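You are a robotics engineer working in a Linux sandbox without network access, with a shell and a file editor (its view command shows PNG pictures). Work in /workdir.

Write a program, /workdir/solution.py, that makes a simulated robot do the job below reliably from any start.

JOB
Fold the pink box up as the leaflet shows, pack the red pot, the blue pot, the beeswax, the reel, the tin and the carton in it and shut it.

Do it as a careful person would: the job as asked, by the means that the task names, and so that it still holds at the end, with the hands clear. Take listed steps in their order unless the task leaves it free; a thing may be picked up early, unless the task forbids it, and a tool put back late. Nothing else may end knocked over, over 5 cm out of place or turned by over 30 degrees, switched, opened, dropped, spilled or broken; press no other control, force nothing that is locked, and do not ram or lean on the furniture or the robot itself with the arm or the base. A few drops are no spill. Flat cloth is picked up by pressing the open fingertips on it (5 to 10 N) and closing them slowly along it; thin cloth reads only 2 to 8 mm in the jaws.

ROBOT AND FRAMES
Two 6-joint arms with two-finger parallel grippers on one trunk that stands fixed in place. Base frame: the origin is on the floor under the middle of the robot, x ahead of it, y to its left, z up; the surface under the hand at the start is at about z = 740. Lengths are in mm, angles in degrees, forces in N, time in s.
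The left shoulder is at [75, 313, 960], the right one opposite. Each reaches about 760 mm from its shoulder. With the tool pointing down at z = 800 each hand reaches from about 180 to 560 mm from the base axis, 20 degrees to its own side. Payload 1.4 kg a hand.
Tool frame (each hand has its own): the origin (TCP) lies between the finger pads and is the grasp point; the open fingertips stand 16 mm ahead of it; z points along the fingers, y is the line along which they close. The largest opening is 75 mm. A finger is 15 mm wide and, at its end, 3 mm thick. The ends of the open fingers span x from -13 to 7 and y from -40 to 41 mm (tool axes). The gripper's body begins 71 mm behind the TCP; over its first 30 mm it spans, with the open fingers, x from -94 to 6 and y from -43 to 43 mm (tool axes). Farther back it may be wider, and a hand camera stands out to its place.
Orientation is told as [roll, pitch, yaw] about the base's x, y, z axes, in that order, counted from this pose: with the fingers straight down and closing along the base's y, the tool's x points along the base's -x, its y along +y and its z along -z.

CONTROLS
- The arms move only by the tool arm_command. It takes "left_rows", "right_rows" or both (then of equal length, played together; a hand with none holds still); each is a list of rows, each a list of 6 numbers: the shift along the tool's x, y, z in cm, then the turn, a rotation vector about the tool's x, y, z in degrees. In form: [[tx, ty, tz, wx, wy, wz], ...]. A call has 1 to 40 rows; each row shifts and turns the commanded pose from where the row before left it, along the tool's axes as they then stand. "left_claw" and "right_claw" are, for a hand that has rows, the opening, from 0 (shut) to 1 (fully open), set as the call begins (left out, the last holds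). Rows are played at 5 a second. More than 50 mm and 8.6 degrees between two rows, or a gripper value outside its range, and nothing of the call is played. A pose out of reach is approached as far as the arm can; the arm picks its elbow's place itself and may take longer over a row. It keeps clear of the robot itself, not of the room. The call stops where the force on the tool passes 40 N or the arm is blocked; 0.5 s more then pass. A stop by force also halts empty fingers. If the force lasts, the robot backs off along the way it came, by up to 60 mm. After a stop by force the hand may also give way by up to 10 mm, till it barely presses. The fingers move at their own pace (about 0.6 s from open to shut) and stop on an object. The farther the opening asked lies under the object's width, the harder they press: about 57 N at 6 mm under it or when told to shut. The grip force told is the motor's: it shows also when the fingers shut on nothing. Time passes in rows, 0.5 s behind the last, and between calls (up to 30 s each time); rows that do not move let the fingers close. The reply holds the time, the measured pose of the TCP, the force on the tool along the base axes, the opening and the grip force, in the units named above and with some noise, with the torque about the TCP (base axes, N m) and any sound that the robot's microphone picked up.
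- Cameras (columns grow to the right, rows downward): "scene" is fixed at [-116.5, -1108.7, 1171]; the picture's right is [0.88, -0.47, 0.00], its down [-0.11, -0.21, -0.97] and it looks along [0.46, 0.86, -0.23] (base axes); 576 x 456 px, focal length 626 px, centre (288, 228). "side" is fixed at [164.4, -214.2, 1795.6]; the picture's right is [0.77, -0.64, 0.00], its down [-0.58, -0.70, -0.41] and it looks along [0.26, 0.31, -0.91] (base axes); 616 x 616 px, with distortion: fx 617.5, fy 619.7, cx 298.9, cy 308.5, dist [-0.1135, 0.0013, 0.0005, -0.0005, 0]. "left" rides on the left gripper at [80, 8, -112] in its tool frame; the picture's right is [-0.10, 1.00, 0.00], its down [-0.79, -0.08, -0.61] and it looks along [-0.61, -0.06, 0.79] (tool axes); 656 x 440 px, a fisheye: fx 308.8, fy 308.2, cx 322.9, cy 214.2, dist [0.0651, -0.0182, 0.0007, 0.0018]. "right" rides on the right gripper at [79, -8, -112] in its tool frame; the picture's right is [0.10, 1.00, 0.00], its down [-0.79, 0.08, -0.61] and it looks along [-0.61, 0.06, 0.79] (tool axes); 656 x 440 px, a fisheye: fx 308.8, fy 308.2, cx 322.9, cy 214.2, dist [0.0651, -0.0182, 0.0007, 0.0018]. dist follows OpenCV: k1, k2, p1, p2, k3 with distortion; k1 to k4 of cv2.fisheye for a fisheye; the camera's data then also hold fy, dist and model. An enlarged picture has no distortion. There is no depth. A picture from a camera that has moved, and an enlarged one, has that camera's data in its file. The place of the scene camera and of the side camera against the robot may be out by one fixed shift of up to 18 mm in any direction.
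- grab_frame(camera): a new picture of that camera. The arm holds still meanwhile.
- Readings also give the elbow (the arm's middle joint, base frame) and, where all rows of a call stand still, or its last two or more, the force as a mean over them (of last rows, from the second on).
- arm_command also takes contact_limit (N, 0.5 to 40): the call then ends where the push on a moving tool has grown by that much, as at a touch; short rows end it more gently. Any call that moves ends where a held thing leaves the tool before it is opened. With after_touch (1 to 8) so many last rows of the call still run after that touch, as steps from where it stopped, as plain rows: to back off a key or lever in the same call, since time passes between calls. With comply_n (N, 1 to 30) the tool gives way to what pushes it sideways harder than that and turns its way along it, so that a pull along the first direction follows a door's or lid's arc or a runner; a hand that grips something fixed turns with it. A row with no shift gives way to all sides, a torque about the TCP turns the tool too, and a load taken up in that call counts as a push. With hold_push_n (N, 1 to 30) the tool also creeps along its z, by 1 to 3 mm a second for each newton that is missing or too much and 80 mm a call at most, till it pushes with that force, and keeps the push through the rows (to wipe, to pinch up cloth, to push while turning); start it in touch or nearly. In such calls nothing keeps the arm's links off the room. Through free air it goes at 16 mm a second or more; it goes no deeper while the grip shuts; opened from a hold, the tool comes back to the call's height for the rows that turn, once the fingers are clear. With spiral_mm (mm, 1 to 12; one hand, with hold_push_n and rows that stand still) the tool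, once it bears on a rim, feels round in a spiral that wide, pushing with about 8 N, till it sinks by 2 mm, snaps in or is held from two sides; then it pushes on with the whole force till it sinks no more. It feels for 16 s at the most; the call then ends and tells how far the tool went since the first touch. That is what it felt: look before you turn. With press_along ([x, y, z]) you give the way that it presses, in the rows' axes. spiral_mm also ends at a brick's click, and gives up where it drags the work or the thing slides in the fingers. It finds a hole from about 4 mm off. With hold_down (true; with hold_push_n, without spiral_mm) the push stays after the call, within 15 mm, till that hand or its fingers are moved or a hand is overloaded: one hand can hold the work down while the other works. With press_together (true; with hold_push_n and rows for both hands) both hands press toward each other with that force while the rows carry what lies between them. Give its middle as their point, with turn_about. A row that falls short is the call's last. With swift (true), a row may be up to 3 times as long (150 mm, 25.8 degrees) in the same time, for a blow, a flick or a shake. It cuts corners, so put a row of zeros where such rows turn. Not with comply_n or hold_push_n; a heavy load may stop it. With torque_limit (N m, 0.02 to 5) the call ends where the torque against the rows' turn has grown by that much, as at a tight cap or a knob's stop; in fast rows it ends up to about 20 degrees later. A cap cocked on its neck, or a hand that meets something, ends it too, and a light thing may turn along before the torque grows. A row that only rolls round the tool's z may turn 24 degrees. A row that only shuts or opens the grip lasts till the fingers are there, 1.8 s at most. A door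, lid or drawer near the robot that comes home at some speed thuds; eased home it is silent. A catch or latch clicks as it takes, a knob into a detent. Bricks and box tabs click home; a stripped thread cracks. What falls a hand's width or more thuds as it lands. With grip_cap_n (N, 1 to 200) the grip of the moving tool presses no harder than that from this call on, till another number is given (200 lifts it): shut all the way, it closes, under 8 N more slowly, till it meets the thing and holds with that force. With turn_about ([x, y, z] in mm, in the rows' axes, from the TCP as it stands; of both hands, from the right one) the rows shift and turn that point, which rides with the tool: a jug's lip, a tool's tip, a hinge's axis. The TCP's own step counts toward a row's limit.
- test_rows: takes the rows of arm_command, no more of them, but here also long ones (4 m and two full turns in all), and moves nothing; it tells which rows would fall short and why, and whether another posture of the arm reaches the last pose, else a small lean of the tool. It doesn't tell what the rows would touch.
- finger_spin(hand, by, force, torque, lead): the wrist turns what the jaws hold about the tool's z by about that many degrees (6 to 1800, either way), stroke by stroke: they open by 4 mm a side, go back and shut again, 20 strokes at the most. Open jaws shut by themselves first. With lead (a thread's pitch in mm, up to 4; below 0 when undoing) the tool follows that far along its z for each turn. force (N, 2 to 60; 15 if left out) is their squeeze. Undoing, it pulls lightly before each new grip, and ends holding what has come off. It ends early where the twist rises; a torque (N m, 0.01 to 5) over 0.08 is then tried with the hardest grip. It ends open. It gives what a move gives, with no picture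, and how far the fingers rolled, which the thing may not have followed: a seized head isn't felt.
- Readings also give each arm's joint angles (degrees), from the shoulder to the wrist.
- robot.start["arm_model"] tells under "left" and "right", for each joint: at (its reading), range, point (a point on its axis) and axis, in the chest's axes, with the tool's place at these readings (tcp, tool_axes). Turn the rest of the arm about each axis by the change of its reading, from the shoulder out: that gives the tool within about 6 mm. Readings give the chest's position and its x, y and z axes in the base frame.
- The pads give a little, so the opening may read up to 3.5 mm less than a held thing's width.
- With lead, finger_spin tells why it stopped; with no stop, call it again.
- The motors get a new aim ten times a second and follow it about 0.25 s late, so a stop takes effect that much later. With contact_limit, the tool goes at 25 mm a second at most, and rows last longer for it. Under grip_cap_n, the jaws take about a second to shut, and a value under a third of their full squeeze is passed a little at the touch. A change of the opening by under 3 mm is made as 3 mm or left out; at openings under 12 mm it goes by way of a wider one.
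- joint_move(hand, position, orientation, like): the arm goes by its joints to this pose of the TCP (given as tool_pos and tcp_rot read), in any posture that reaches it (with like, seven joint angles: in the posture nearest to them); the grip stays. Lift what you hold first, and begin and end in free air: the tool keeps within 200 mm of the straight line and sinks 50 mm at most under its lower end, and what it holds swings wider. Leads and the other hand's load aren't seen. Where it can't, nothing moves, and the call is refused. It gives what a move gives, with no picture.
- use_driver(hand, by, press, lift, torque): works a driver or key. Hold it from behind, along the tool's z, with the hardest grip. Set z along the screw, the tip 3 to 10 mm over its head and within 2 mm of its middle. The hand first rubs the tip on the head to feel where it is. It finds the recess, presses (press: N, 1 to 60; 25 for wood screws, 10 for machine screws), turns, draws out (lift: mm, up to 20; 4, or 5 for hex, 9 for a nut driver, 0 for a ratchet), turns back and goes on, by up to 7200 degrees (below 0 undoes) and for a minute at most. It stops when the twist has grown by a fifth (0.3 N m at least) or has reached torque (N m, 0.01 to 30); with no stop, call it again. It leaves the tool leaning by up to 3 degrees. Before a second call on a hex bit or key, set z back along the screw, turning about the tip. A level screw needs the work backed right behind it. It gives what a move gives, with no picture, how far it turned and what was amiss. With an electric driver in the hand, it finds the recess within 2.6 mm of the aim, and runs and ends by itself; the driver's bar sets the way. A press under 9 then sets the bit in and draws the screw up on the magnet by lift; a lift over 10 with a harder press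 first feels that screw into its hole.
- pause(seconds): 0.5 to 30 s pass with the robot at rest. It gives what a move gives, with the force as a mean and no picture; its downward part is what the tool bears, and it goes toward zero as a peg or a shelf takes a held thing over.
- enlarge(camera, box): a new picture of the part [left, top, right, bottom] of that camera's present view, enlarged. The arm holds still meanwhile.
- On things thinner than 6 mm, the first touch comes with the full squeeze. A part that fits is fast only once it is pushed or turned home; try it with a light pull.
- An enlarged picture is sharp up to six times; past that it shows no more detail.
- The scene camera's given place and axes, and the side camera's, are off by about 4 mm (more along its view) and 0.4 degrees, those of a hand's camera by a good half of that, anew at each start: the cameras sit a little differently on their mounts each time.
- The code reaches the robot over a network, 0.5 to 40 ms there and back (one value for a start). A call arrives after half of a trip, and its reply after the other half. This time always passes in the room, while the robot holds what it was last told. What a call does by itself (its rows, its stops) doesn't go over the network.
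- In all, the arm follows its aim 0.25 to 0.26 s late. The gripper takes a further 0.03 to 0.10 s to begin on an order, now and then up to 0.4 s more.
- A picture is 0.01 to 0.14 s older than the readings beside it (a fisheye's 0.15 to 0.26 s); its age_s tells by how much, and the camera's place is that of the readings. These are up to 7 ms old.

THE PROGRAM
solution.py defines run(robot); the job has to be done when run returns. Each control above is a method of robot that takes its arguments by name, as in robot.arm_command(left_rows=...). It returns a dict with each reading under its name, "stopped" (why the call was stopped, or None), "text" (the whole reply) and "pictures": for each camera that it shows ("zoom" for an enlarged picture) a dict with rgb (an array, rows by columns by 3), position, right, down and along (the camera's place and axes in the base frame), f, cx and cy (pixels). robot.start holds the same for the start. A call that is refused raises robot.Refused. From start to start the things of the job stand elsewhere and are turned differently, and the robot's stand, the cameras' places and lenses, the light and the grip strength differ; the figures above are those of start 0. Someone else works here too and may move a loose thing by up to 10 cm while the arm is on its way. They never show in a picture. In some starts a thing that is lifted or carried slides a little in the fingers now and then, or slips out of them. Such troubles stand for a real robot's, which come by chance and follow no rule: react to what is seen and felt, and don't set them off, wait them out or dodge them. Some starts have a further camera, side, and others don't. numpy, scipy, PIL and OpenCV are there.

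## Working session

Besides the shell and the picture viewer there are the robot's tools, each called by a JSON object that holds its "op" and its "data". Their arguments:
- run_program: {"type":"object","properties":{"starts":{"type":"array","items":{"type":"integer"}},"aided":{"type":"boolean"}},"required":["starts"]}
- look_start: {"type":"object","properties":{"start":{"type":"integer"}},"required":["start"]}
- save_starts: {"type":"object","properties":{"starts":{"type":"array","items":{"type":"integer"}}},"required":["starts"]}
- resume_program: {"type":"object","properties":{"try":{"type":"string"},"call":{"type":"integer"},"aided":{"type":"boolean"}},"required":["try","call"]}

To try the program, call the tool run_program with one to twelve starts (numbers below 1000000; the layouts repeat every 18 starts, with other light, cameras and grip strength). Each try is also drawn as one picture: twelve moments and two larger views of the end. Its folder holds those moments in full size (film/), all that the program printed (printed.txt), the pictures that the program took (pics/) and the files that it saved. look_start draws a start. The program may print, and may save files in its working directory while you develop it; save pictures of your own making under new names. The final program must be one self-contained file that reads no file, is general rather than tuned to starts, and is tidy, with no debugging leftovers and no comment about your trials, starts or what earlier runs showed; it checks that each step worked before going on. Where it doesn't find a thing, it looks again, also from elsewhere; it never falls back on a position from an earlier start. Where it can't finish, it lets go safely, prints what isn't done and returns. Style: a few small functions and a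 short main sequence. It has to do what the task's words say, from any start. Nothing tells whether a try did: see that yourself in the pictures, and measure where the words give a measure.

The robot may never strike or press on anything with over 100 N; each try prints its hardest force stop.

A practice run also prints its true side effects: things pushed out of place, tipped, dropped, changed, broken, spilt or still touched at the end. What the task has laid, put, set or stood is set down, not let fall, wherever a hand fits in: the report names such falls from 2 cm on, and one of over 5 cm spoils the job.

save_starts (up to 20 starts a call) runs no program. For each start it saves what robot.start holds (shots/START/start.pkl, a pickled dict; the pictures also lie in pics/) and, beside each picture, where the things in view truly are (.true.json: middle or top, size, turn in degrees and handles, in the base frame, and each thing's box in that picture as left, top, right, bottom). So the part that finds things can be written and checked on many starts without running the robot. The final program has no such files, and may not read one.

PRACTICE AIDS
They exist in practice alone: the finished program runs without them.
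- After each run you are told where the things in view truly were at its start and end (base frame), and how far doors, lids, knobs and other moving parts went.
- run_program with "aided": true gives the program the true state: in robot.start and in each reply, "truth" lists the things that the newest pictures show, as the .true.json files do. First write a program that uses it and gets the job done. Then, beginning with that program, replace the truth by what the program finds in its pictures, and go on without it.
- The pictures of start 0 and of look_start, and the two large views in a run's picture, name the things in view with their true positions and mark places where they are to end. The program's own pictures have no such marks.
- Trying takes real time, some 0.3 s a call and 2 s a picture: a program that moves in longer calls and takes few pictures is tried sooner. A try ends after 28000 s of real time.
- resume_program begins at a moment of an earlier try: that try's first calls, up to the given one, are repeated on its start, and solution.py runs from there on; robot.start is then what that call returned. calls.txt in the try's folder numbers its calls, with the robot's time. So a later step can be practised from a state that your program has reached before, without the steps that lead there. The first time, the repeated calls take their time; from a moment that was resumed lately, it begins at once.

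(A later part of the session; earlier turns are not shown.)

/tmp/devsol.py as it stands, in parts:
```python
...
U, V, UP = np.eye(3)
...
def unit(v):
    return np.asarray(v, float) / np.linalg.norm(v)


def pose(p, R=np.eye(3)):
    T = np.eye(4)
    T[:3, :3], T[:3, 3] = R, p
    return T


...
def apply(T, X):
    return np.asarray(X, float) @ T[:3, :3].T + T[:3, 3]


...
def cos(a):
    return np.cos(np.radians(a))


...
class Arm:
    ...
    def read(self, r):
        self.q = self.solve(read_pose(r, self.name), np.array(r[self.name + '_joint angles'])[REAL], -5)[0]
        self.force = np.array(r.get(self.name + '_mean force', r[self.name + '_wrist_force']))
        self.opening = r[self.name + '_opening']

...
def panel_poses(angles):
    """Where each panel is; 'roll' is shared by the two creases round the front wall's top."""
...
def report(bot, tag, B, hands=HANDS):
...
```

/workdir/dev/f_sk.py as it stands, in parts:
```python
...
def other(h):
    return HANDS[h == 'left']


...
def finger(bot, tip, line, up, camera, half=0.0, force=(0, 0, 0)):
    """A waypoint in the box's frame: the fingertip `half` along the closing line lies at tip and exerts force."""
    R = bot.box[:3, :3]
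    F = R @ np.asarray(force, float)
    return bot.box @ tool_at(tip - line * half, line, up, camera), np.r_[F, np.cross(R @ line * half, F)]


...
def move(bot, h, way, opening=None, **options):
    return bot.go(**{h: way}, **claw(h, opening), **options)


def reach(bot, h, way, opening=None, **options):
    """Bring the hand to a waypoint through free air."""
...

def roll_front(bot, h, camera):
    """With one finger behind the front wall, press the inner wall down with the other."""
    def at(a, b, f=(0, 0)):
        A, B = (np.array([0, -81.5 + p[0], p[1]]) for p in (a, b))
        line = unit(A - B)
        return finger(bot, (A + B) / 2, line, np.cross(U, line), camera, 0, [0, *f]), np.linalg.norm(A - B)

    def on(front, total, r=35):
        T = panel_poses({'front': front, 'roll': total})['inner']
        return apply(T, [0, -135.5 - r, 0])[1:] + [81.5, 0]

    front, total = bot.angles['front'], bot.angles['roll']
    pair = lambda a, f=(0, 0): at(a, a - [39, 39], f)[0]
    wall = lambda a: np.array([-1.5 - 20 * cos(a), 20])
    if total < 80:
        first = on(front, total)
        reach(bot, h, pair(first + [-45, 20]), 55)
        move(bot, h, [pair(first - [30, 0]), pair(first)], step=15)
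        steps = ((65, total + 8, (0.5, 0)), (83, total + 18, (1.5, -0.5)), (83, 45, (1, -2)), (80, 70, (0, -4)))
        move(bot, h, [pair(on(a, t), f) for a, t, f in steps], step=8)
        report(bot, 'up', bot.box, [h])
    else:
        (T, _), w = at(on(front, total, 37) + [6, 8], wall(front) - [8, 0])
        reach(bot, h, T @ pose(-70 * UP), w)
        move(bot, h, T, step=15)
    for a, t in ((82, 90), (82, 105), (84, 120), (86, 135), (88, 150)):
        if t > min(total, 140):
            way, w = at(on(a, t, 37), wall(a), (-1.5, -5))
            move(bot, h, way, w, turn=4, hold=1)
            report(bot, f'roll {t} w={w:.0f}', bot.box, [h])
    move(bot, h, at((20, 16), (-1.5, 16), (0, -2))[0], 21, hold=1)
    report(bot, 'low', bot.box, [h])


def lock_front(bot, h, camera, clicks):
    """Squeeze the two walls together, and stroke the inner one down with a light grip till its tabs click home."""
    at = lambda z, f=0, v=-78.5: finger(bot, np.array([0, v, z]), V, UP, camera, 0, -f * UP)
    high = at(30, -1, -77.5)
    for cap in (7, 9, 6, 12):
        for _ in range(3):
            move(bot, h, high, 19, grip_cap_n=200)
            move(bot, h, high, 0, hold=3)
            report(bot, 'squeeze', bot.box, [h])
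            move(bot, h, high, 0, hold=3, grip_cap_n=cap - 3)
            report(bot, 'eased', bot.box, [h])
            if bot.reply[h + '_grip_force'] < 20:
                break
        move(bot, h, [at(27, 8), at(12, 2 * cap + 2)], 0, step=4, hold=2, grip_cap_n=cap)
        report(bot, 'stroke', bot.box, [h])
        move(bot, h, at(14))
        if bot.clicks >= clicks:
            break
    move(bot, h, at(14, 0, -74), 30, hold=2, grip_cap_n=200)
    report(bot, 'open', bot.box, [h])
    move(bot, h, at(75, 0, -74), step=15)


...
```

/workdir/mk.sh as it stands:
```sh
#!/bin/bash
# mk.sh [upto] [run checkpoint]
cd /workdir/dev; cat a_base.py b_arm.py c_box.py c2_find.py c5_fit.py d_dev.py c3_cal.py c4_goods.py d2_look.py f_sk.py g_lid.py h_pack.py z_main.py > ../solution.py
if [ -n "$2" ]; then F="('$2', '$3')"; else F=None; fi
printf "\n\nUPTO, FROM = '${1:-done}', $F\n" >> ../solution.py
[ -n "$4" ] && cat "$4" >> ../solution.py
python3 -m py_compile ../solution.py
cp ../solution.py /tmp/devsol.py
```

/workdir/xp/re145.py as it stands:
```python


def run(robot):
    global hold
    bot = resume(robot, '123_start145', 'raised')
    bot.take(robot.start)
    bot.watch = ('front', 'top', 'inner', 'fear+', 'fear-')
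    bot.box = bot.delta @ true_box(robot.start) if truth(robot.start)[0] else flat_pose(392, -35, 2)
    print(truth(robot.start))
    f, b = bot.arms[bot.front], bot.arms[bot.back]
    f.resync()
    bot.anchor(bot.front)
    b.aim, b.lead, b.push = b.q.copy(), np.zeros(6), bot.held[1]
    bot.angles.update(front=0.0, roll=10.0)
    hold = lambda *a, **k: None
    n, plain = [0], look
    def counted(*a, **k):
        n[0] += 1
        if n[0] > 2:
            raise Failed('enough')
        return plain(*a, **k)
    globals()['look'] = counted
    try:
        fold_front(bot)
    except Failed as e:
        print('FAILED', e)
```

```bash
cd /workdir; cat dev/b_arm.py; cat dev/c_box.py
```

```text
# The arms

REAL = [0, 1, 3, 4, 5, 6]  # the joints that move, of the seven that are read
LAG = np.array([0.15, 0.85, 0.55, 0.4, 0.42, 0.4])  # how far friction keeps each joint behind its command
STIFF = np.array([70, 70, 70, 11, 11, 10.0])  # N m per radian
ELBOW_LEAST = 16  # just short of a stretched arm
NO_PUSH = np.zeros(6)
PALE = np.array([1.06, 1, 0.91])  # the table's colour in a balanced picture


class Arm:
    """One arm: its chain of joints, its calibration and the command it follows."""

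    def __init__(self, start, name):
        m, chest = start['arm_model'][name], np.array(start['chest position'])
        self.name = name
        self.q0 = np.array(m['at'])[REAL]
        self.lo, self.hi = np.array(m['range'])[REAL].T
        self.lo[2] = ELBOW_LEAST
        self.points = np.array(m['point'])[REAL] + chest
        self.axes = np.array([unit(a) for a in np.array(m['axis'])[REAL]])
        self.T0 = pose(np.array(m['tcp']) + chest, Rot.from_matrix(np.array(m['tool_axes']).T).as_matrix())
        self.offset, self.seat = np.zeros(6), np.eye(4)
        self.side = 1 if name == 'left' else -1
        self.mount = self.told_mount = inv(read_pose(start, name)) @ cam_pose(start['pictures'][name])
        self.read(start)
        self.resync()

    def chain(self, q):
        """The tool's pose as the robot reads it, and a point on each joint and its axis."""
        T, pts, axs = np.eye(4), np.empty((6, 3)), np.empty((6, 3))
        for i, d in enumerate(q - self.q0):
            pts[i], axs[i] = apply(T, self.points[i]), T[:3, :3] @ self.axes[i]
            T = T @ about(self.points[i], self.axes[i] * d)
        return T @ self.T0, pts, axs

    def solve(self, T, q, margin=0.0):
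        q = np.array(q, float)
        for _ in range(30):
            F, pts, axs = self.chain(q)
            e = np.r_[T[:3, 3] - F[:3, 3], 200 * cv2.Rodrigues(T[:3, :3] @ F[:3, :3].T)[0].ravel()]
            if np.linalg.norm(e) < 0.05:
                break
            J = np.vstack([np.cross(axs, F[:3, 3] - pts).T, 200 * axs.T])
            d = np.degrees(J.T @ np.linalg.solve(J @ J.T + 20 * np.eye(6), e))
            q = np.clip(q + d / max(1, np.abs(d).max() / 25), self.lo + margin, self.hi - margin)
        return q, np.linalg.norm(e)

    def sag(self, q):
        """How far the hand's weight bends the wrist beyond its readings."""
        T, pts, axs = self.chain(q)
        lever = np.cross(apply(T, [-35, 0, -100]) - pts, [0, 0, -1])
        return (lever * axs).sum(1) * np.array([0, 0, 0, 0.006, 0.007, 0])

    def true(self, q):
        return self.seat @ self.chain(q + self.offset + self.sag(q))[0]

    def eye(self, q=None):
        return self.true(self.q if q is None else q) @ self.mount

    def joints(self, T, seed, margin=3.0):
        q, err = self.solve(inv(self.seat) @ T, seed + self.offset, margin)
        return q - self.offset - self.sag(q), err

    def posture(self, T, margin=3.0):
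        """Joint angles for a pose, however far off it is, or None."""
        out = T[:2, 3] - self.points[0][:2]
        for roll in (0, 75, -75):
            q, err = self.joints(T, np.array([np.degrees(np.arctan2(out[1], out[0])), 45, 85, 50, 90, roll]), margin)
            if err < 1:
                return q

    def eased(self, T):
        """The pose, leaned about the fingertips toward the arm's foot by as little as brings it within reach."""
        tip = apply(T, TIP * UP)
        for lean in range(0, 13, 2):
            leaned = about(tip, lean * unit(np.cross(UP, self.points[0] - tip))) @ T
            if self.posture(leaned) is not None:
                if lean: print('   eased', self.name, lean, T[:3, 3].round())
                return leaned
        raise Failed(f'the {self.name} hand does not reach {T[:3, 3].round()}')

    def read(self, r):
        self.q = self.solve(read_pose(r, self.name), np.array(r[self.name + '_joint angles'])[REAL], -5)[0]
        self.force = np.array(r.get(self.name + '_mean force', r[self.name + '_wrist_force']))
        self.opening = r[self.name + '_opening']

    def resync(self):
        """After a stop, go on from where the arm stands."""
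        self.aim, self.lead, self.push, self.adrift = self.q.copy(), np.zeros(6), NO_PUSH, True

    def give(self, q):
        """Degrees that the joints give per newton at the fingertips."""
        T, pts, axs = self.chain(q)
        return np.degrees(np.hstack([np.cross(axs, apply(T, [0, 0, TIP]) - pts), axs]) / 1000 / STIFF[:, None])

    def command(self, aim, lead, push):
        return self.chain(aim + lead + self.give(aim) @ push)[0]

    def bearable(self, q, push):
        """The push, lessened so that the command stays near enough to the tool not to count as blocked."""
        far = gap(self.command(q, 0, push), self.chain(q)[0])[0] if push.any() else 0
        return push * min(1, 86 / (far + 1e-6))

    @property
    def load(self):
        """The force that the fingertips exert, from how far the joints are held back."""
        G, w = self.give(self.q), 1 / (LAG + 0.2)
        return np.linalg.lstsq(G[:, :3] * w[:, None], (self.aim + G @ self.push - self.q) * w, rcond=None)[0]

    @property
    def now(self):
        return self.true(self.q)

    @property
    def goal(self):
        return self.true(self.aim)

    def rows(self, path):
        """Rows that lead through the joint path, ahead of it by the joints' friction."""
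        rows, states, aim, lead = [], [], self.aim, self.lead
        last = self.command(aim, lead, self.push)
        for q, push in path:
            lead = np.clip(lead + 3 * (q - aim), -LAG, LAG)
            aim, T = q, self.command(q, lead, push)
            D, last = inv(last) @ T, T
            rows.append([float(x) for x in np.r_[D[:3, 3] / 10, vec(D[:3, :3])]])
            states.append((aim, lead, push))
        return rows, states


class Bot:
    """The robot, and what is known of the box and the things."""

    def __init__(self, robot):
        self.robot, self.reply, self.clicks = robot, robot.start, 0
        self.arms, self.casts = {h: Arm(robot.start, h) for h in HANDS}, {h: [] for h in HANDS}
        self.hands, self.held, self.carrier = HANDS, None, None
        self.box, self.angles = None, dict.fromkeys([*NAMES, 'roll'], 0.0)
        self.front = self.back = self.home = self.spots = self.room = None
        self.goods, self.shots = goods(), []

    def take(self, reply):
        self.reply = reply
        self.clicks += reply.get('heard', '').count('click')
        for a in self.arms.values():
            a.read(reply)

    def plan(self, ways, step, turn):
        """Joint paths of equal length that lead the hands straight from waypoint to waypoint."""
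        paths = {h: [(self.arms[h].aim, self.arms[h].push)] for h in ways}
        for i in range(max(map(len, ways.values()))):
            legs, n = {}, 1
            for h, way in ways.items():
                w, (q, push) = way[min(i, len(way) - 1)], paths[h][-1]
                B, end = w if isinstance(w, tuple) else (w, NO_PUSH)
                B = B if self.arms[h].joints(B, q)[1] < 3 else self.arms[h].eased(B)
                legs[h] = self.arms[h].true(q), B, push, np.r_[end, NO_PUSH][:6]
                d, a = gap(*legs[h][:2])
                n = max(n, int(np.ceil(max(d / step, a / turn, np.linalg.norm(end[:3] - push[:3]) / 1.5) - 0.05)))
            for h, (A, B, push, end) in legs.items():
                for t in np.arange(1, n + 1) / n:
                    q, err = self.arms[h].joints(blend(A, B, t), paths[h][-1][0])
                    paths[h].append((q, self.arms[h].bearable(q, push + t * (end - push))))
                if err > 3:
                    raise Failed(f'the {h} hand does not reach {B[:3, 3].round()}')
        return {h: p[1:] for h, p in paths.items()}

    def split(self, paths):
        """The joint paths, with more steps where one would be too long for a row."""
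        while True:
            rows = np.array([self.arms[h].rows(p)[0] for h, p in paths.items()])
            parts = np.ceil((np.linalg.norm(rows.reshape(len(rows), -1, 2, 3), axis=3) / [4.9, 8.4]).max((0, 2)) + 1e-6).astype(int)
            if parts.max() == 1:
                return paths
            paths = {h: [(a[0] + (b[0] - a[0]) * t, a[1] + (b[1] - a[1]) * t)
                         for a, b, n in zip([(self.arms[h].aim, self.arms[h].push)] + p, p, parts) for t in np.arange(1, n + 1) / n]
                     for h, p in paths.items()}

    def play(self, paths, hold=0, **options):
        """Play joint paths; False if force or reach stopped them.

        A stop slackens both arms, so a hand that holds the box then presses anew.
        """
        paths = {h: p + p[-1:] * hold for h, p in paths.items()}
        while all(paths.values()):
            paths = self.split(paths)
            made = {h: self.arms[h].rows(p[:40]) for h, p in paths.items()}
            r = self.robot.arm_command(**{h + '_rows': rows for h, (rows, _) in made.items()}, **options)
            self.take(r)
            stop, short = r['stopped'] or '', [k for k in r if 'out of reach' in k]
            for h, arm in self.arms.items():
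                if stop or any(k.startswith(h) for k in short):
                    arm.resync()
                elif h in made:
                    arm.aim, arm.lead, arm.push = made[h][1][-1]
            if stop or short: print('   stop:', stop[:70], [(k, r[k]) for k in short])
            if stop and self.held and self.held[0] not in paths:
                self.go(**{self.held[0]: (self.arms[self.held[0]].now, self.held[1])})
            slip = re.search(r'row (\d+).*left the tool', stop)
            if (stop or short) and not slip:
                return False
            paths = {h: p[int(slip[1]) if slip else 40:] for h, p in paths.items()}
        return True

    def go(self, step=36, turn=6, **kw):
        """Along waypoints, given as left= and right=."""
        ways = {h: kw.pop(h) for h in HANDS if h in kw}
        ways = {h: w if isinstance(w, list) else [w] for h, w in ways.items()}
        return self.play(self.plan(ways, step, turn), **kw)

    def swing(self, **kw):
        """Through free air, by the joints."""
        ends = {h: self.arms[h].posture(self.arms[h].eased(kw.pop(h))) for h in HANDS if h in kw}
        n = 1
        while True:
            paths = {h: list(np.linspace(self.arms[h].aim, q, n + 1)) for h, q in ends.items()}
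            poses = [[self.arms[h].chain(q)[0] for q in p] for h, p in paths.items()]
            worst = max(max(d / 36, a / 6) for p in poses for d, a in map(gap, p, p[1:]))
            if worst <= 1:
                return self.play({h: [(q, NO_PUSH) for q in p[1:]] for h, p in paths.items()}, **kw)
            n = max(n + 1, int(n * worst))

    def anchor(self, h):
        """In free air, make the robot's own command the one that is known here, if the two have come apart."""
        arm = self.arms[h]
        far, askew = gap(arm.now, arm.goal)
        if far > 5 or askew > 1.2: print(f'   anchor {h} {far:.1f} {askew:.1f} {arm.adrift}')  # dev
        if arm.adrift or far > 6 or askew > 1.4:
            T = arm.chain(arm.aim)[0]
            turn = Rot.from_matrix(T[:3, :3] @ DOWN).as_euler('xyz', degrees=True)
            try:
                self.take(self.robot.joint_move(hand=h, position=T[:3, 3].tolist(), orientation=turn.tolist()))
            except self.robot.Refused:
                return
            arm.lead, arm.push, arm.adrift = np.zeros(6), NO_PUSH, False

    def picture(self, h):
        self.take(self.robot.pause(seconds=0.5))
        self.last = self.robot.grab_frame(camera=h)
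        return self.balanced(h, self.last['pictures'][h])

    def balanced(self, h, pic):
        """The picture without its camera's colour cast, which shows on the pale table and walls."""
        pale = pic['rgb'][::4, ::4].reshape(-1, 3) + 1.0
        pale = pale[(pale.mean(1) > 90) & (pale.max(1) < 250) & ~pink(pale)]
        if len(pale) > 1500:
            self.casts[h].append(np.median(pale / pale[:, 1:2], 0))
        return {**pic, 'rgb': np.uint8(np.clip(pic['rgb'] * PALE / np.median(self.casts[h] or [PALE], 0), 0, 255))}


# The box's shape, and how it is found in a picture

CARD = 3.0  # its thickness


def mirrored(half):
    return half + [(-u, v) for u, v in half[::-1]]


def blank():
    """The blank's panels: parent, a point on the crease, its axis, the outline and the outline's creased sides.

    'fear' and 'bear' are the side walls' front and back ears; + and - tell on which side of U a panel lies.
    """
    panels = {
        'base': (None, (0, 0), (1, 0), mirrored([(76.5, 81.5), (76.5, -81.5)]), {0, 1, 2, 3}),
        'front': ('base', (0, -81.5), (-1, 0), mirrored([(78, -81.5), (78, -129.5)]), {1, 3}),
        'top': ('front', (0, -129.5), (-1, 0), mirrored([(73.4, -129.5), (73.4, -135.5)]), {1, 3}),
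        'inner': ('top', (0, -135.5), (-1, 0), mirrored([(73.2, -135.5), (71, -182.7), (57.5, -182.7), (57.5, -185.7), (26, -185.7), (26, -182.7)]), {11}),
        'back': ('base', (0, 81.5), (1, 0), mirrored([(76.5, 129.5), (76.5, 81.5)]), {1, 3}),
        'lid': ('back', (0, 129.5), (1, 0), mirrored([(72.2, 283), (72.2, 129.5)]), {0, 1, 2, 3}),
        'flap': ('lid', (0, 283), (1, 0), mirrored([(55.7, 322.6), (67.5, 283)]), {1}),
    }
    for s, n in ((1, '+'), (-1, '-')):
        for name, parent, point, axis, outline, creased in (
                ('side', 'base', (76.5, 0), (0, -s), [(76.5, 78.7), (124.3, 78.7), (124.3, -78.5), (76.5, -78.5)], {0, 2, 3}),
                ('fear', 'side' + n, (0, -78.5), (-1, 0), [(79.7, -78.5), (122.7, -78.5), (122.7, -118.7), (112.8, -138), (79.7, -138)], {0}),
                ('bear', 'side' + n, (0, 78.7), (1, 0), [(79.7, 78.7), (122.7, 78.7), (122.7, 113.6), (112.6, 134), (79.7, 134)], {0}),
                ('wing', 'lid', (72.2, 0), (0, -s), [(72.2, 276), (112.2, 261), (112.2, 180.4), (106.4, 168), (98, 155), (89.6, 144), (83, 139), (72.2, 136.7)], {7})):
            panels[name + n] = (parent, (s * point[0], point[1]), axis, [(s * u, v) for u, v in outline], creased)
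    return panels


PANELS = blank()
NAMES = list(PANELS)
TRAY = np.array(list(product((-90, 90), (-60, 100), (0, 120))), float)  # the room it takes while it is tipped
SLOTS = [[(s * 23.8, -72.9), (s * 60.3, -72.9), (s * 60.3, -77.5), (s * 23.8, -77.5)] for s in (1, -1)]


def panel_poses(angles):
    """Where each panel is; 'roll' is shared by the two creases round the front wall's top."""
    out, angles = {'base': np.eye(4)}, dict(angles, top=angles.get('roll', 0) / 2, inner=angles.get('roll', 0) / 2)
    for n, (parent, point, axis, _, _) in PANELS.items():
        if parent:
            out[n] = out[parent] @ about(np.array([*point, CARD / 2]), np.array([*axis, 0]) * angles.get(n, 0.0))
    return out


def cut_edges(spacing=4.0):
    """Points on the cut edges of the flat blank, with outward normals and their panel's number."""
    out = []
    shapes = [(i, p[3], p[4], 1) for i, p in enumerate(PANELS.values())] + [(0, s, (), -1) for s in SLOTS]
    for i, outline, creased, sign in shapes:
        P = np.array(outline, float)
        sign *= np.sign(cv2.contourArea(P.astype(np.float32), True))
        for j, (a, b) in enumerate(zip(P, np.roll(P, -1, 0))):
            length = np.linalg.norm(b - a)
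            if j not in creased and length > 4:
                t, k = (b - a) / length, max(1, int((length - 2) / spacing))
                out += [[*(a + t * (1 + (m + 0.5) / k * (length - 2))), sign * t[1], -sign * t[0], i] for m in range(k)]
    out = np.array(out)
    zero = np.zeros((len(out), 1))
    return np.hstack([out[:, :2], zero]), np.hstack([out[:, 2:4], zero]), out[:, 4].astype(int)


EDGE_P, EDGE_N, EDGE_PANEL = cut_edges()


def inside(outline, P):
    A = np.array(outline, float)
    B = np.roll(A, -1, 0)
    x, y = P[:, :1], P[:, 1:2]
    cross = ((A[:, 1] > y) != (B[:, 1] > y)) & (x < A[:, 0] + (y - A[:, 1]) * (B[:, 0] - A[:, 0]) / (B[:, 1] - A[:, 1] + 1e-9))
    return cross.sum(1) % 2 == 1


class View:
    """A picture made ready for finding the border of pink card."""

    def __init__(self, pic):
        self.pic = pic
        f = pic['rgb'].astype(np.float32)
        self.pink = np.dstack([f[..., 0] + f[..., 2] - 2 * f[..., 1], f.mean(2)])
        self.smooth = cv2.GaussianBlur(f, (0, 0), 1.5)
        dark = ((self.smooth.max(2) < 75) & (np.ptp(self.smooth, axis=2) < 22)).astype(np.uint8)
        self.dark = cv2.dilate(cv2.morphologyEx(dark, cv2.MORPH_OPEN, np.ones((9, 9), np.uint8)), np.ones((9, 9), np.uint8))

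    def hide(self, points):
        """Disregard what a thing with these corners, in the camera's frame, covers."""
        cv2.fillConvexPoly(self.dark, cv2.convexHull(np.int32(np.clip(project(self.pic, points), -3000, 3000))), 1)

    def border(self, q, n, reach):
        """Where the pink ends along the normals n through the pixels q, and which of these finds are good."""
        s = np.arange(-reach - 3, reach + 3.01, 0.5)
        g = (q[:, None] + n[:, None] * s[None, :, None] - 0.5).astype(np.float32)
        m, light = cv2.remap(self.pink, g[..., 0], g[..., 1], cv2.INTER_LINEAR).transpose(2, 0, 1)
        d = np.zeros_like(m)
        d[:, 2:-2] = m[:, :-4] + m[:, 1:-3] - m[:, 3:-1] - m[:, 4:]
        score = d * (np.roll(m / (light + 8), 5, 1) > 0.2) * np.exp(-0.5 * (s / reach) ** 2)
        i, k = np.arange(len(q)), score[:, 6:-6].argmax(1) + 6
        w = np.maximum(np.stack([d[i, k + j] for j in range(-3, 4)], 1) - 0.3 * d[i, k][:, None], 0)
        found = q + n * (s[k] + 0.5 * (w @ np.arange(-3, 4)) / (w.sum(1) + 1e-6))[:, None]
        ok = (score[i, k] > 0.45 * np.maximum(m[i, k - 5], 15)) & self.free(found)
        return found, ok

    def free(self, q):
        H, W = self.dark.shape
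        ok = (q[:, 0] > 4) & (q[:, 0] < W - 4) & (q[:, 1] > 4) & (q[:, 1] < H - 4)
        ok[ok] = self.dark[q[ok, 1].astype(int), q[ok, 0].astype(int)] == 0
        return ok

    def match(self, C, angles, reach):
        """Edge points of the model (C: the camera in the box's frame) paired with pixels."""
        poses = panel_poses(angles)
        T = np.array([poses[n] for n in NAMES])
        eye = np.array([apply(inv(t), C[:3, 3]) for t in T])
        P = EDGE_P + np.outer(eye[EDGE_PANEL, 2] > CARD / 2, [0, 0, CARD])
        X, N = place(T, P, EDGE_PANEL), np.einsum('nij,nj->ni', T[EDGE_PANEL, :3, :3], EDGE_N)
        sight = eye[EDGE_PANEL] - P
        seen = np.abs(sight[:, 2]) > 0.1 * np.linalg.norm(sight, axis=1)
        for i, n in enumerate(NAMES):
            L = apply(inv(T[i]), X)
            t = (CARD / 2 - L[:, 2]) / (eye[i, 2] - L[:, 2])
            seen &= ~((t > 0) & (t < 1) & (EDGE_PANEL != i) & inside(PANELS[n][3], L + t[:, None] * (eye[i] - L)))
        K = inv(C)
        q = project(self.pic, apply(K, X))
        seen &= self.free(q) & (apply(K, X)[:, 2] > 10)
        k = np.flatnonzero(seen)
        if not len(k):
            return P[k], k, q[k], q[k], k
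        t = project(self.pic, apply(K, X[k] + np.cross(N[k], T[EDGE_PANEL[k], :3, 2]))) - q[k]
        n = t[:, ::-1] * [-1, 1] / np.linalg.norm(t, axis=1)[:, None]
        n *= np.sign(((project(self.pic, apply(K, X[k] + N[k])) - q[k]) * n).sum(1))[:, None]
        found, ok = self.border(q[k], n, reach)
        return P[k][ok], EDGE_PANEL[k][ok], found[ok], n[ok], EDGE_PANEL[k]

    def misfit(self, C, T, matched):
        P, panel, found, n, _ = matched
        return ((project(self.pic, apply(inv(C), place(T, P, panel))) - found) * n).sum(1)


def place(T, P, panel):
    return np.einsum('nij,nj->ni', T[panel, :3, :3], P) + T[panel, :3, 3]


def stack(angles):
    poses = panel_poses(angles)
    return np.array([poses[n] for n in NAMES])


def nudge(x):
    return pose(x[:3], rotv(x[3:6]))


def fit_flat(view, C):
    """Refine the camera's pose against the flat blank; also gives its weight and how many edge points bear it out."""
    T = stack({})
    for reach in (40, 30, 20, 12, 8, 5, 3, 3):
        m = view.match(C, {}, reach)
        s = least_squares(lambda x: np.r_[view.misfit(C @ nudge(x), T, m), x / [6, 6, 6, 4, 4, 4] * reach / 8],
                          np.zeros(6), loss='cauchy', f_scale=max(0.5, reach / 6), max_nfev=12)
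        C = C @ nudge(s.x)
    good = int((np.abs(s.fun[:-6]) < 1).sum())
    spread = 9 * np.linalg.inv(s.jac.T @ s.jac) + np.diag([0.5, 0.5, 0.5, 0.15, 0.15, 0.15]) ** 2
    return C, np.linalg.inv(np.linalg.cholesky(spread)), good * (good > 0.6 * len(m[4]))
```

```bash
cd /workdir; cat runs/123_start145/log.txt | sed -n '/CHECKPOINT bears/,/CHECKPOINT tray/p' | cut -c1-200; echo ------; cat runs/123_start146/log.txt | sed -n '/CHECKPOINT bears/,/CHECKPOINT tray/p' | cut -c1-200; for n in 124 125 126 127 128; do echo == $n; cut -c1-200 runs/${n}_start145/log.txt | head -40; done
```

```text
CHECKPOINT bears 290 t=552
hold l (-22,36,2) d(-6,2,-1) e(2,9,-0) F(-1,-1,-24) o0.0 g34 | [374, -37, 741, -4] bear+=91.6 bear-=92.1 side+=85.7 side-=86.9
   look 48 t=564 wrong=0.018 (376,-40,-4) (374,-37,741,-4,0) front=-0.0/0 roll=1.5/1
landed r (-2,-158,2) d(-2,-1,2) e(-5,2,-0) F(-2,-2,-10) o70.8 g0 | [374, -37, 741, -4] 
closed r (-3,-158,1) d(-3,-7,1) e(-11,5,1) F(0,2,-11) o59.2 g2 | [374, -37, 741, -4] 
pry r (-3,-157,0) d(-3,-6,-1) e(-12,9,-1) F(1,2,-19) o53.1 g11 | [374, -37, 741, -4] 
rolled 10 r (-3,-155,7) d(-3,-7,-0) e(-13,8,-3) F(1,2,-20) o52.2 g14 | [374, -37, 741, -4] inner=7.7 top=8.0
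rolled 19 r (-3,-152,12) d(-3,-6,0) e(-12,6,-3) F(-0,2,-20) o51.0 g8 | [374, -37, 741, -4] inner=13.1 top=13.4
rolled 29 r (-3,-153,15) d(-3,-9,-1) e(-27,7,-3) F(0,2,-16) o42.3 g7 | [374, -37, 741, -4] inner=31.4 top=5.0
   look 49 t=587 wrong=0.016 (375,-40,-4) (374,-37,741,-4,0) front=-0.3/0 roll=6.8/8
edge r (1,-157,30) d(1,-9,0) e(-18,2,-12) F(-1,8,-7) o74.8 g0 | [374, -37, 741, -4] inner=9.0 top=-1.3
front r (-4,-141,52) d(-4,1,-2) e(-2,5,1) F(-1,2,2) o75.1 g0 | [374, -37, 741, -4] front=9.2 inner=16.8 top=4.8
front r (-0,-122,59) d(-0,-5,-5) e(-11,1,-5) F(-2,4,2) o75.1 g0 | [374, -37, 741, -4] front=18.3 inner=19.0 top=6.4
front r (1,-97,62) d(1,-10,-2) e(-19,-0,-12) F(1,7,-0) o75.1 g1 | [374, -37, 741, -4] front=38.9 inner=12.8 top=2.9
front r (2,-63,76) d(2,2,9) e(4,-3,-7) F(2,3,-2) o74.8 g0 | [374, -37, 741, -4] front=81.8
front rest r (-1,-179,85) d(-1,1,-2) e(-1,1,1) F(1,-0,0) o74.8 g0 | [374, -37, 741, -4] front=38.2
   look 50 t=607 wrong=0.015 (376,-41,-4) (374,-37,741,-4,0) front=36.8/38 roll=16.2/14
CHECKPOINT raised 319 t=607
up r (-0,-78,52) d(-0,-0,-1) e(4,1,-5) F(-0,1,-7) o55.1 g1 | [374, -37, 741, -4] front=90.6 inner=31.4 top=20.3
roll 90 w=55 r (-0,-68,36) d(-0,-1,-5) e(1,1,-4) F(-0,-0,-4) o55.1 g1 | [374, -37, 741, -4] top=52.0
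roll 105 w=49 r (0,-70,31) d(0,-4,-4) e(-3,-2,-3) F(-0,-0,-4) o49.6 g1 | [374, -37, 741, -4] front=88.4 top=71.3
roll 120 w=42 r (0,-73,25) d(0,-6,-5) e(-12,-3,-5) F(1,0,-3) o42.6 g1 | [374, -37, 741, -4] fear+=90.7 side-=89.7 top=94.7
roll 135 w=35 r (-0,-69,20) d(-0,-2,-5) e(0,1,-3) F(2,0,-4) o34.8 g1 | [374, -37, 741, -4] inner=40.3 top=97.2
roll 150 w=27 r (-1,-71,14) d(-1,-1,-6) e(-2,2,-4) F(0,-0,-2) o27.0 g1 | [374, -37, 741, -4] inner=57.0
low r (-1,-72,14) d(-1,1,-2) e(4,6,-4) F(3,3,-2) o23.2 g10 | [374, -37, 741, -4] inner=62.8
squeeze r (-1,-79,19) d(-1,-2,-11) e(-5,2,0) F(-2,-1,7) o8.4 g50 | [374, -37, 742, -4] inner=109.8 top=70.4
eased r (-1,-80,19) d(-1,-2,-11) e(-5,2,-1) F(-2,-1,7) o9.3 g6 | [374, -37, 742, -4] 
stroke r (-0,-80,2) d(-0,-2,-10) e(-5,-4,0) F(1,0,-16) o9.3 g6 | [374, -37, 741, -4] inner=97.4 top=83.1 heard: click, click
open r (0,-76,10) d(0,-2,-4) e(-5,1,-3) F(2,2,-0) o30.2 g0 | [374, -37, 741, -4] 
seated r (-4,-76,48) d(-4,-1,-0) e(-5,6,0) F(1,-0,-28) o60.3 g0 | [374, -38, 741, -4] inner=88.8 top=90.3
   look 51 t=654 wrong=0.027 (377,-42,-5) (374,-38,741,-4,0) front=88.5/89 roll=177.8/179
CHECKPOINT tray 344 t=666
------
== 124
((374.0, -38.0, 741.0, -4.0, 0), {'bear-': 91.8, 'back': 0.2, 'side-': 86.8, 'bear+': 91.2, 'fear-': 92.0, 'side+': 86.8, 'fear+': 91.9, 'inner': 17.2})
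   look 1 t=609 wrong=0.016 (377,-42,-4) (374,-38,741,-4,0) front=0.9/nan roll=14.2/nan
edge r (3,-156,30) d(3,-9,0) e(-17,1,-8) F(-1,7,-5) o74.5 g0 | [374, -39, 741, -4] bear+=91.2 fear+=91.9 front=-0.0 inner=17.1 top=-0.1
front r (-4,-140,56) d(-4,2,2) e(5,8,-2) F(-1,0,3) o74.8 g0 | [374, -39, 741, -4] fear-=92.0 front=8.8 inner=22.0 top=3.8
front r (-0,-124,61) d(-0,-6,-2) e(-9,4,-4) F(-3,4,2) o75.1 g0 | [374, -39, 741, -4] fear-=92.0 front=14.7 inner=28.9 top=7.9
front r (0,-97,60) d(0,-10,-3) e(-23,1,-6) F(2,4,1) o75.1 g1 | [374, -38, 741, -4] fear+=91.9 fear-=92.0 front=36.9 inner=18.6 top=3.7
front r (1,-60,83) d(1,5,17) e(13,3,-0) F(2,2,-2) o74.8 g0 | [374, -38, 741, -4] fear+=91.9 front=85.0 inner=18.1 top=1.8
front rest r (-1,-179,86) d(-1,1,-1) e(0,3,1) F(3,-2,-0) o74.8 g0 | [375, -38, 741, -4] front=39.8 inner=18.1 top=1.4
   look 2 t=628 wrong=0.019 (376,-42,-4) (375,-38,741,-4,0) front=39.5/40 roll=19.1/20
CHECKPOINT raised 333 t=628
up r (-2,-79,51) d(-2,-2,-3) e(0,6,-1) F(-0,1,-6) o55.1 g1 | [375, -38, 741, -4] fear+=91.9 fear-=92.0 front=90.6 inner=40.2 top=13.7
roll 90 w=55 r (-2,-71,36) d(-2,-4,-4) e(-1,8,-4) F(-0,1,-7) o55.1 g2 | [375, -38, 741, -4] fear+=91.9 fear-=92.0 front=90.6 inner=53.7 top=33.0
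roll 105 w=49 r (-2,-72,31) d(-2,-5,-4) e(-6,7,-1) F(2,0,-3) o49.3 g1 | [375, -39, 741, -4] fear+=91.9 fear-=92.0 front=90.6 inner=57.1 top=49.9
roll 120 w=42 r (-2,-72,27) d(-2,-6,-3) e(-9,3,-0) F(2,-0,-3) o42.6 g1 | [375, -39, 741, -4] fear+=92.4 fear-=92.6 front=90.2 inner=58.0 top=67.8
roll 135 w=35 r (-2,-73,16) d(-2,-5,-8) e(-8,4,-2) F(2,-0,-3) o34.8 g0 | [375, -39, 741, -4] fear+=89.5 fear-=89.5 front=87.9 inner=57.4 side-=89.3 top=89.2
roll 150 w=27 r (-2,-72,12) d(-2,-1,-8) e(-4,6,-1) F(-1,-2,-2) o27.0 g1 | [375, -39, 741, -4] fear+=89.5 fear-=89.5 front=88.6 inner=61.9 top=94.3
low r (-2,-72,12) d(-2,1,-4) e(6,8,-0) F(3,2,-2) o23.2 g11 | [375, -39, 741, -4] fear+=89.5 fear-=89.5 front=88.7 inner=66.7 top=93.5
squeeze r (-2,-79,27) d(-2,-1,-3) e(1,2,2) F(-1,-1,4) o8.4 g50 | [375, -38, 741, -4] fear+=89.6 fear-=89.6 front=90.0 inner=111.4 top=68.6
eased r (-2,-79,27) d(-2,-2,-3) e(1,3,2) F(0,0,5) o9.3 g6 | [375, -38, 741, -4] fear+=89.6 fear-=89.6 front=90.0 inner=111.2 top=68.6
stroke r (-0,-80,2) d(-0,-1,-10) e(-2,-1,3) F(-2,-1,-17) o9.3 g7 | [375, -38, 741, -4] fear+=89.7 fear-=89.6 front=89.6 inner=97.1 top=83.3 heard: click, click
open r (-1,-75,10) d(-1,-1,-4) e(-4,3,0) F(2,2,-0) o30.2 g0 | [375, -39, 741, -4] fear+=89.6 fear-=89.6 front=89.4 inner=96.6 top=82.5
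seated r (-3,-77,48) d(-3,-2,0) e(-5,5,2) F(1,0,-28) o60.3 g0 | [375, -39, 741, -4] fear+=89.6 fear-=89.6 front=89.5 inner=88.9 top=90.3
   look 3 t=677 wrong=0.028 (377,-43,-5) (375,-39,741,-4,0) front=88.8/89 roll=184.0/179
== 125
((375.0, -38.0, 741.0, -4.0, 0), {'bear-': 91.7, 'inner': 73.5, 'back': 0.4, 'top': 34.3, 'side-': 88.8, 'bear+': 88.6, 'front': 52.3, 'fear-': 89.3})
   look 1 t=696 wrong=0.020 (377,-41,-4) (375,-38,741,-4,0) front=50.4/52 roll=101.7/108
CHECKPOINT raised 323 t=696
roll 105 w=49 r (-2,-75,30) d(-2,-8,-5) e(-19,5,-5) F(2,1,-3) o49.6 g1 | [375, -38, 741, -4] fear+=99.8 fear-=99.1 front=69.7 inner=84.2 side-=91.9 top=37.7
   stop: stopped in row 4 (right hand): the held thing left the tool; the comma []
roll 120 w=42 r (-2,-76,32) d(1,-5,-4) e(-20,-4,-2) F(-0,-0,0) o45.5 g18 | [375, -35, 741, -4] fear+=92.1 fear-=92.2 front=57.1 inner=101.9 side-=89.8 top=5.5
roll 135 w=35 r (-2,-80,24) d(-2,-13,-0) e(-20,7,-6) F(2,3,-9) o44.7 g46 | [375, -35, 741, -4] fear+=130.9 fear-=130.0 front=55.8 inner=108.2 top=13.8
roll 150 w=27 r (-2,-75,25) d(-2,-5,5) e(20,20,-0) F(5,8,-9) o44.7 g47 | [375, -35, 742, -4] fear+=153.4 fear-=152.1 front=66.1 inner=106.5 side-=92.1 top=11.8
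low r (-2,-74,26) d(-2,-2,10) e(27,19,2) F(3,8,-8) o44.7 g47 | [376, -35, 742, -4] fear+=154.3 fear-=152.9 front=67.3 inner=105.9 top=11.7
squeeze r (-2,-74,28) d(-2,3,-2) e(20,13,3) F(-4,-0,3) o44.7 g48 | [376, -35, 742, -4] fear+=154.5 fear-=153.1 front=67.9 inner=105.6 top=11.7
eased r (-1,-76,28) d(-1,2,-2) e(1,3,2) F(-2,-2,3) o45.8 g8 | [376, -35, 741, -4] fear+=128.8 fear-=92.2 front=67.8 inner=98.4 side-=89.8 top=18.8
stroke r (-0,-79,23) d(-0,-1,11) e(-6,-1,4) F(3,1,-26) o46.1 g8 | [376, -35, 741, -4] fear+=125.8 fear-=92.2 front=64.6 inner=97.5 top=22.5
squeeze r (-1,-78,26) d(-1,-0,-4) e(-5,-1,7) F(-1,0,4) o45.5 g46 | [376, -35, 741, -4] fear+=125.8 fear-=92.2 front=65.2 inner=100.2 top=19.4
eased r (-1,-77,26) d(-1,0,-4) e(-8,-2,6) F(1,0,4) o45.8 g8 | [376, -35, 741, -4] fear+=92.9 fear-=92.2 front=66.2 inner=97.9 top=20.9
stroke r (-2,-80,18) d(-2,-1,6) e(-7,1,6) F(3,0,-29) o45.8 g8 | [376, -35, 741, -4] fear+=94.2 fear-=95.5 front=65.7 inner=100.9 top=20.5
squeeze r (-2,-76,23) d(-2,1,-7) e(-3,-0,9) F(1,0,6) o44.7 g46 | [376, -35, 741, -4] fear+=95.9 fear-=95.0 front=68.0 inner=104.4 top=16.6
eased r (-2,-76,23) d(-2,1,-7) e(-3,-0,6) F(0,-1,5) o45.5 g6 | [376, -35, 741, -4] fear+=95.8 fear-=93.7 front=67.8 inner=101.3 top=19.7
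stroke r (-1,-76,19) d(-1,2,7) e(-2,-1,5) F(3,-0,-23) o45.5 g5 | [376, -35, 741, -4] fear+=96.8 fear-=94.9 front=68.5 inner=102.4 top=19.1
squeeze r (-6,-76,18) d(-6,1,-12) e(-3,9,13) F(3,-0,1) o44.1 g44 | [376, -35, 742, -4] fear+=95.7 fear-=92.4 front=69.7 inner=106.1 top=15.2
eased r (-5,-76,20) d(-6,2,-10) e(-4,11,11) F(2,-1,6) o44.7 g12 | [376, -35, 743, -4] fear+=95.2 fear-=92.2 front=69.4 inner=104.8 top=16.4
stroke r (-12,-74,2) d(-12,4,-10) e(2,19,18) F(5,-2,-27) o44.4 g12 | [376, -35, 741, -4] fear+=97.6 fear-=95.3 front=72.6 inner=109.7 top=12.3
open r (-12,-73,4) d(-12,1,-10) e(3,22,15) F(5,2,2) o43.8 g47 | [376, -35, 741, -4] fear+=94.5 fear-=92.7 front=73.1 inner=110.1 top=11.4
   stop: stopped in row 2 (left hand): the force on the tool passed its limit a []
   look 2 t=767 wrong=0.023 (382,-36,-3) (378,-31,741,-3,0) front=50.4/52 roll=86.9/91
CHECKPOINT raised 359 t=767
roll 90 w=55 r (-3,-77,28) d(-3,-10,-12) e(-28,6,-5) F(1,1,-0) o54.8 g0 | [378, -31, 741, -3] fear+=95.7 fear-=91.6 front=67.3 inner=90.9 top=30.4
roll 105 w=49 r (-2,-75,31) d(-2,-9,-4) e(-14,6,-5) F(1,1,-3) o49.0 g1 | [378, -31, 741, -3] fear+=97.8 fear-=94.5 front=69.7 inner=91.8 top=30.2
   stop: stopped in row 4 (right hand): the held thing left the tool; the comma []
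roll 120 w=42 r (-2,-71,36) d(0,-0,0) e(-0,-1,-1) F(-1,0,0) o42.3 g1 | [378, -31, 741, -3] fear+=97.5 fear-=94.1 front=71.6 inner=93.0 top=29.5
roll 135 w=35 r (-2,-71,37) d(-2,-4,12) e(11,13,-2) F(2,4,-14) o37.4 g14 | [378, -31, 741, -3] fear+=97.6 fear-=94.3 front=76.1 inner=113.6 top=8.6
roll 150 w=27 r (-2,-67,35) d(-2,3,15) e(21,14,-0) F(4,4,-14) o32.2 g26 | [378, -31, 741, -3] fear+=97.7 fear-=92.2 front=86.6 inner=128.3 top=-3.1
low r (-2,-68,35) d(-2,4,19) e(13,12,1) F(3,2,-12) o24.9 g26 | [378, -31, 741, -3] fear+=97.3 fear-=94.4 front=90.7 inner=130.7 top=1.5
squeeze r (-1,-76,36) d(-1,2,6) e(7,2,-1) F(-2,-1,0) o13.0 g32 | [378, -31, 741, -3] fear+=90.2 fear-=90.0 front=90.6 inner=136.6 top=21.1
eased r (-1,-77,36) d(-1,1,6) e(5,2,-1) F(1,-0,0) o11.6 g18 | [378, -31, 741, -3] fear+=90.2 fear-=90.0 front=90.6 inner=131.9 top=31.2
   stop: stopped in row 13 (right hand): the force on the tool passed its limit []
stroke r (-1,-77,4) d(0,0,-0) e(-0,-1,-0) F(-0,0,-1) o11.0 g4 | [378, -31, 741, -3] fear+=90.0 fear-=90.0 front=90.6 inner=121.9 top=54.6
squeeze r (1,-78,26) d(1,-0,-4) e(-6,-1,-3) F(-0,-0,5) o8.4 g42 | [378, -31, 741, -3] fear+=90.0 fear-=90.0 front=90.7 inner=124.0 top=54.5
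eased r (1,-77,26) d(1,0,-4) e(-5,-2,-3) F(-1,-1,5) o9.6 g7 | [378, -31, 741, -3] fear+=90.0 fear-=90.0 front=90.5 inner=121.6 top=55.1
stroke r (1,-79,2) d(1,-1,-10) e(-4,-3,-1) F(-0,-1,-20) o9.6 g6 | [378, -31, 741, -3] fear+=90.0 fear-=90.0 front=90.5 inner=120.4 top=58.3
squeeze r (1,-78,29) d(1,-1,-1) e(-5,-4,-2) F(0,0,-0) o8.1 g46 | [378, -31, 741, -3] fear+=90.0 fear-=90.0 front=90.7 inner=123.7 top=54.9
== 126
((375.0, -38.0, 741.0, -4.0, 0), {'bear-': 91.8, 'inner': 17.8, 'back': 0.3, 'side-': 86.8, 'bear+': 91.0, 'top': 1.4, 'front': 35.9, 'fear-': 92.0})
   look 1 t=628 wrong=0.022 (377,-43,-5) (375,-38,741,-4,0) front=35.6/36 roll=18.6/19
CHECKPOINT raised 323 t=628
up r (-2,-80,51) d(-2,-2,-3) e(-1,5,-1) F(-0,2,-5) o55.1 g1 | [375, -38, 741, -4] fear+=91.9 fear-=92.0 front=90.6 inner=38.9 top=13.3
roll 90 w=55 r (-2,-71,36) d(-2,-4,-4) e(-1,11,-5) F(-1,1,-6) o55.1 g2 | [375, -38, 741, -4] fear+=91.9 fear-=92.0 front=90.6 inner=45.3 top=39.2
roll 105 w=49 r (-1,-71,31) d(-1,-5,-4) e(-5,3,-2) F(0,1,-3) o49.3 g1 | [375, -38, 741, -4] fear+=92.1 fear-=92.4 front=90.6 inner=47.4 top=58.8
roll 120 w=42 r (-1,-71,26) d(-1,-5,-4) e(-7,1,1) F(1,0,-3) o42.6 g1 | [375, -38, 741, -4] fear+=93.6 fear-=93.6 front=90.6 inner=46.8 top=80.0
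roll 135 w=35 r (-1,-71,18) d(-1,-4,-6) e(-2,3,2) F(1,0,-3) o34.8 g0 | [375, -38, 741, -4] fear+=90.0 fear-=90.0 front=88.3 inner=46.8 side-=90.0 top=96.6
roll 150 w=27 r (-1,-71,13) d(-1,-1,-7) e(3,5,-2) F(2,-1,-3) o27.0 g1 | [375, -39, 741, -4] fear+=89.5 fear-=89.5 front=88.6 inner=57.4 top=97.1
low r (-1,-71,14) d(-1,2,-2) e(9,7,-0) F(3,3,-3) o22.6 g14 | [375, -39, 741, -4] fear+=89.5 fear-=89.5 front=88.7 inner=63.8 top=95.6
   stop: stopped in row 2 (right hand): the held thing left the tool; the comma []
squeeze r (-1,-78,27) d(-1,-1,-3) e(3,5,1) F(1,-0,6) o8.4 g50 | [375, -38, 741, -4] fear+=89.6 fear-=89.6 front=90.0 inner=111.2 top=68.8
eased r (-1,-78,27) d(-1,-1,-3) e(2,5,1) F(2,0,6) o9.3 g6 | [375, -38, 741, -4] fear+=89.6 fear-=89.6 front=90.0 inner=110.9 top=68.9
stroke r (-0,-79,2) d(-0,-0,-10) e(-1,-1,2) F(-1,-2,-15) o9.3 g6 | [375, -38, 741, -4] fear+=89.6 fear-=89.6 front=89.5 inner=96.3 top=84.2 heard: click, click
open r (-3,-78,8) d(-3,-4,-6) e(-6,10,-2) F(2,1,0) o30.2 g0 | [375, -38, 741, -4] fear+=89.6 fear-=89.6 front=89.4 inner=95.6 top=83.5
seated r (-4,-78,48) d(-4,-3,0) e(-6,6,1) F(-2,-1,-28) o60.3 g0 | [375, -38, 741, -4] fear+=89.6 fear-=89.6 front=89.6 inner=89.2 top=90.0
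   look 2 t=682 wrong=0.029 (378,-42,-5) (375,-38,741,-4,0) front=88.4/89 roll=183.9/179
   anchor left 4.3 1.4 True
== 127
None ((375.0, -38.0, 741.0, -4.0, 0), {'top': 27.3, 'front': 90.6, 'inner': 85.5, 'bear-': 91.8, 'fear-': 92.0, 'fear+': 91.9, 'back': 0.3, 'side-': 86.8})
now l (-18,37,2) d(0,0,0) e(0,0,0) F(1,-1,-23) o0.0 g34 r (-2,-73,30) d(0,0,0) e(0,0,0) F(0,1,-3) o49.3 g1 | [375, -38, 741, -4] fear+=91.9 fear-=92.0 front=90.6 inner=85.5 top=27.3
[36.86  0.04 -0.48] [0.01 0.8  0.6 ]
== 128
None ((375.0, -38.0, 741.0, -4.0, 0), {'front': 89.6, 'inner': 124.9, 'top': 22.8, 'fear-': 89.6, 'bear-': 91.8, 'fear+': 89.6, 'back': 0.3, 'side-': 87.1})
now l (-18,37,2) d(0,0,0) e(0,0,0) F(1,-1,-22) o0.0 g34 r (-4,-72,15) d(0,0,0) e(0,0,0) F(2,0,-3) o34.5 g0 | [375, -38, 741, -4] fear+=89.6 fear-=89.6 front=89.6 inner=124.9 top=22.8
[13.43  0.22 -0.51] [0.01 0.97 0.23]
```

```bash
cd /workdir; cp -r dev dev_bak_128; python3 - <<'E'
p='dev/f_sk.py'; s=open(p).read()
a=s.index('def roll_front('); b=s.index('def lock_front(')
s=s[:a]+'''def roll_front(bot, h, camera):
    """With one finger behind the front wall, press the inner wall down with the other.

    It presses near the root at first, so that the crease under the wall's top bends before the one behind it.
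    """
    def at(a, b, f=(0, 0)):
        A, B = (np.array([0, -81.5 + p[0], p[1]]) for p in (a, b))
        line = unit(A - B)
        return finger(bot, (A + B) / 2, line, np.cross(U, line), camera, 0, [0, *f]), np.linalg.norm(A - B)

    def on(front, total, r=17):
        T = panel_poses({'front': front, 'roll': total})['inner']
        return apply(T, [0, -135.5 - r, 0])[1:] + [81.5, 0]

    front, total = bot.angles['front'], bot.angles['roll']
    pair = lambda a, f=(0, 0): at(a, a - [39, 39], f)[0]
    wall = lambda a: np.array([-1.5 - 20 * cos(a), 20])
    if total < 80:
        first, push = on(front, total), (-1, -5)
        reach(bot, h, pair(first + [-45, 20]), 55)
        move(bot, h, [pair(first - [30, 0]), pair(first)], step=15)
        steps = ((65, total + 8, (1, 0)), (85, total + 15, (2.5, -0.5)), (87, 45, (3, -4)), (87, 70, (2, -7)), (88, 95, (1, -7)))
        for a, t, f in steps:
            move(bot, h, pair(on(a, t), f), step=8)
            report(bot, f'up {t:.0f}', bot.box, [h])
    else:
        (T, _), w = at(on(front, total, 37) + [6, 8], wall(front) - [8, 0])
        reach(bot, h, T @ pose(-70 * UP), w)
        move(bot, h, T, step=15)
        push = (5, -7)
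        move(bot, h, *at(on(88, total, 37) + [4, 6], wall(88), (7, 0)), step=8, hold=1)
        report(bot, 'upright', bot.box, [h])
    for a, t, r in ((85, 108, 27), (85, 120, 34), (86, 135, 37), (88, 150, 37)):
        if t > min(total, 140):
            way, w = at(on(a, t, r), wall(a), push)
            move(bot, h, way, w, turn=4, hold=1)
            report(bot, f'roll {t} w={w:.0f}', bot.box, [h])
    move(bot, h, at((20, 16), (-1.5, 16), (0, -2))[0], 21, hold=1)
    report(bot, 'low', bot.box, [h])


'''+s[b:]
open(p,'w').write(s)
E
./mk.sh done 123_start145 raised /workdir/xp/re145.py; sed -n 315,365p runs/122_start145/calls.txt | cut -c1-150
```

```text
315 601.0 s arm_command
316 603.1 s arm_command
317 604.5 s arm_command
318 605.5 s pause
319 605.6 s grab_frame
320 609.2 s arm_command
321 612.8 s arm_command
322 614.2 s arm_command
323 615.5 s arm_command
324 616.9 s arm_command
325 618.1 s arm_command
326 620.9 s arm_command
327 623.7 s arm_command
328 624.7 s pause
329 624.7 s grab_frame
330 628.6 s arm_command
331 630.0 s arm_command
332 633.8 s arm_command
333 635.0 s arm_command
334 636.3 s arm_command
335 637.7 s arm_command
336 639.1 s arm_command
337 641.2 s arm_command
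338 643.0 s arm_command
339 644.0 s arm_command
340 645.6 s arm_command
341 646.9 s arm_command
342 650.3 s arm_command
343 653.1 s arm_command
344 654.4 s arm_command
345 656.1 s arm_command
346 657.5 s arm_command
347 661.3 s arm_command
348 664.8 s arm_command
349 666.1 s arm_command
350 667.8 s arm_command
351 669.2 s arm_command
352 672.2 s arm_command
353 674.8 s arm_command
354 676.3 s arm_command
355 677.9 s arm_command
356 679.2 s arm_command
357 683.9 s arm_command
358 688.1 s arm_command
359 689.2 s arm_command
360 690.8 s arm_command
361 692.1 s arm_command
362 693.2 s pause
363 693.2 s grab_frame
364 697.5 s arm_command
365 699.1 s arm_command
```

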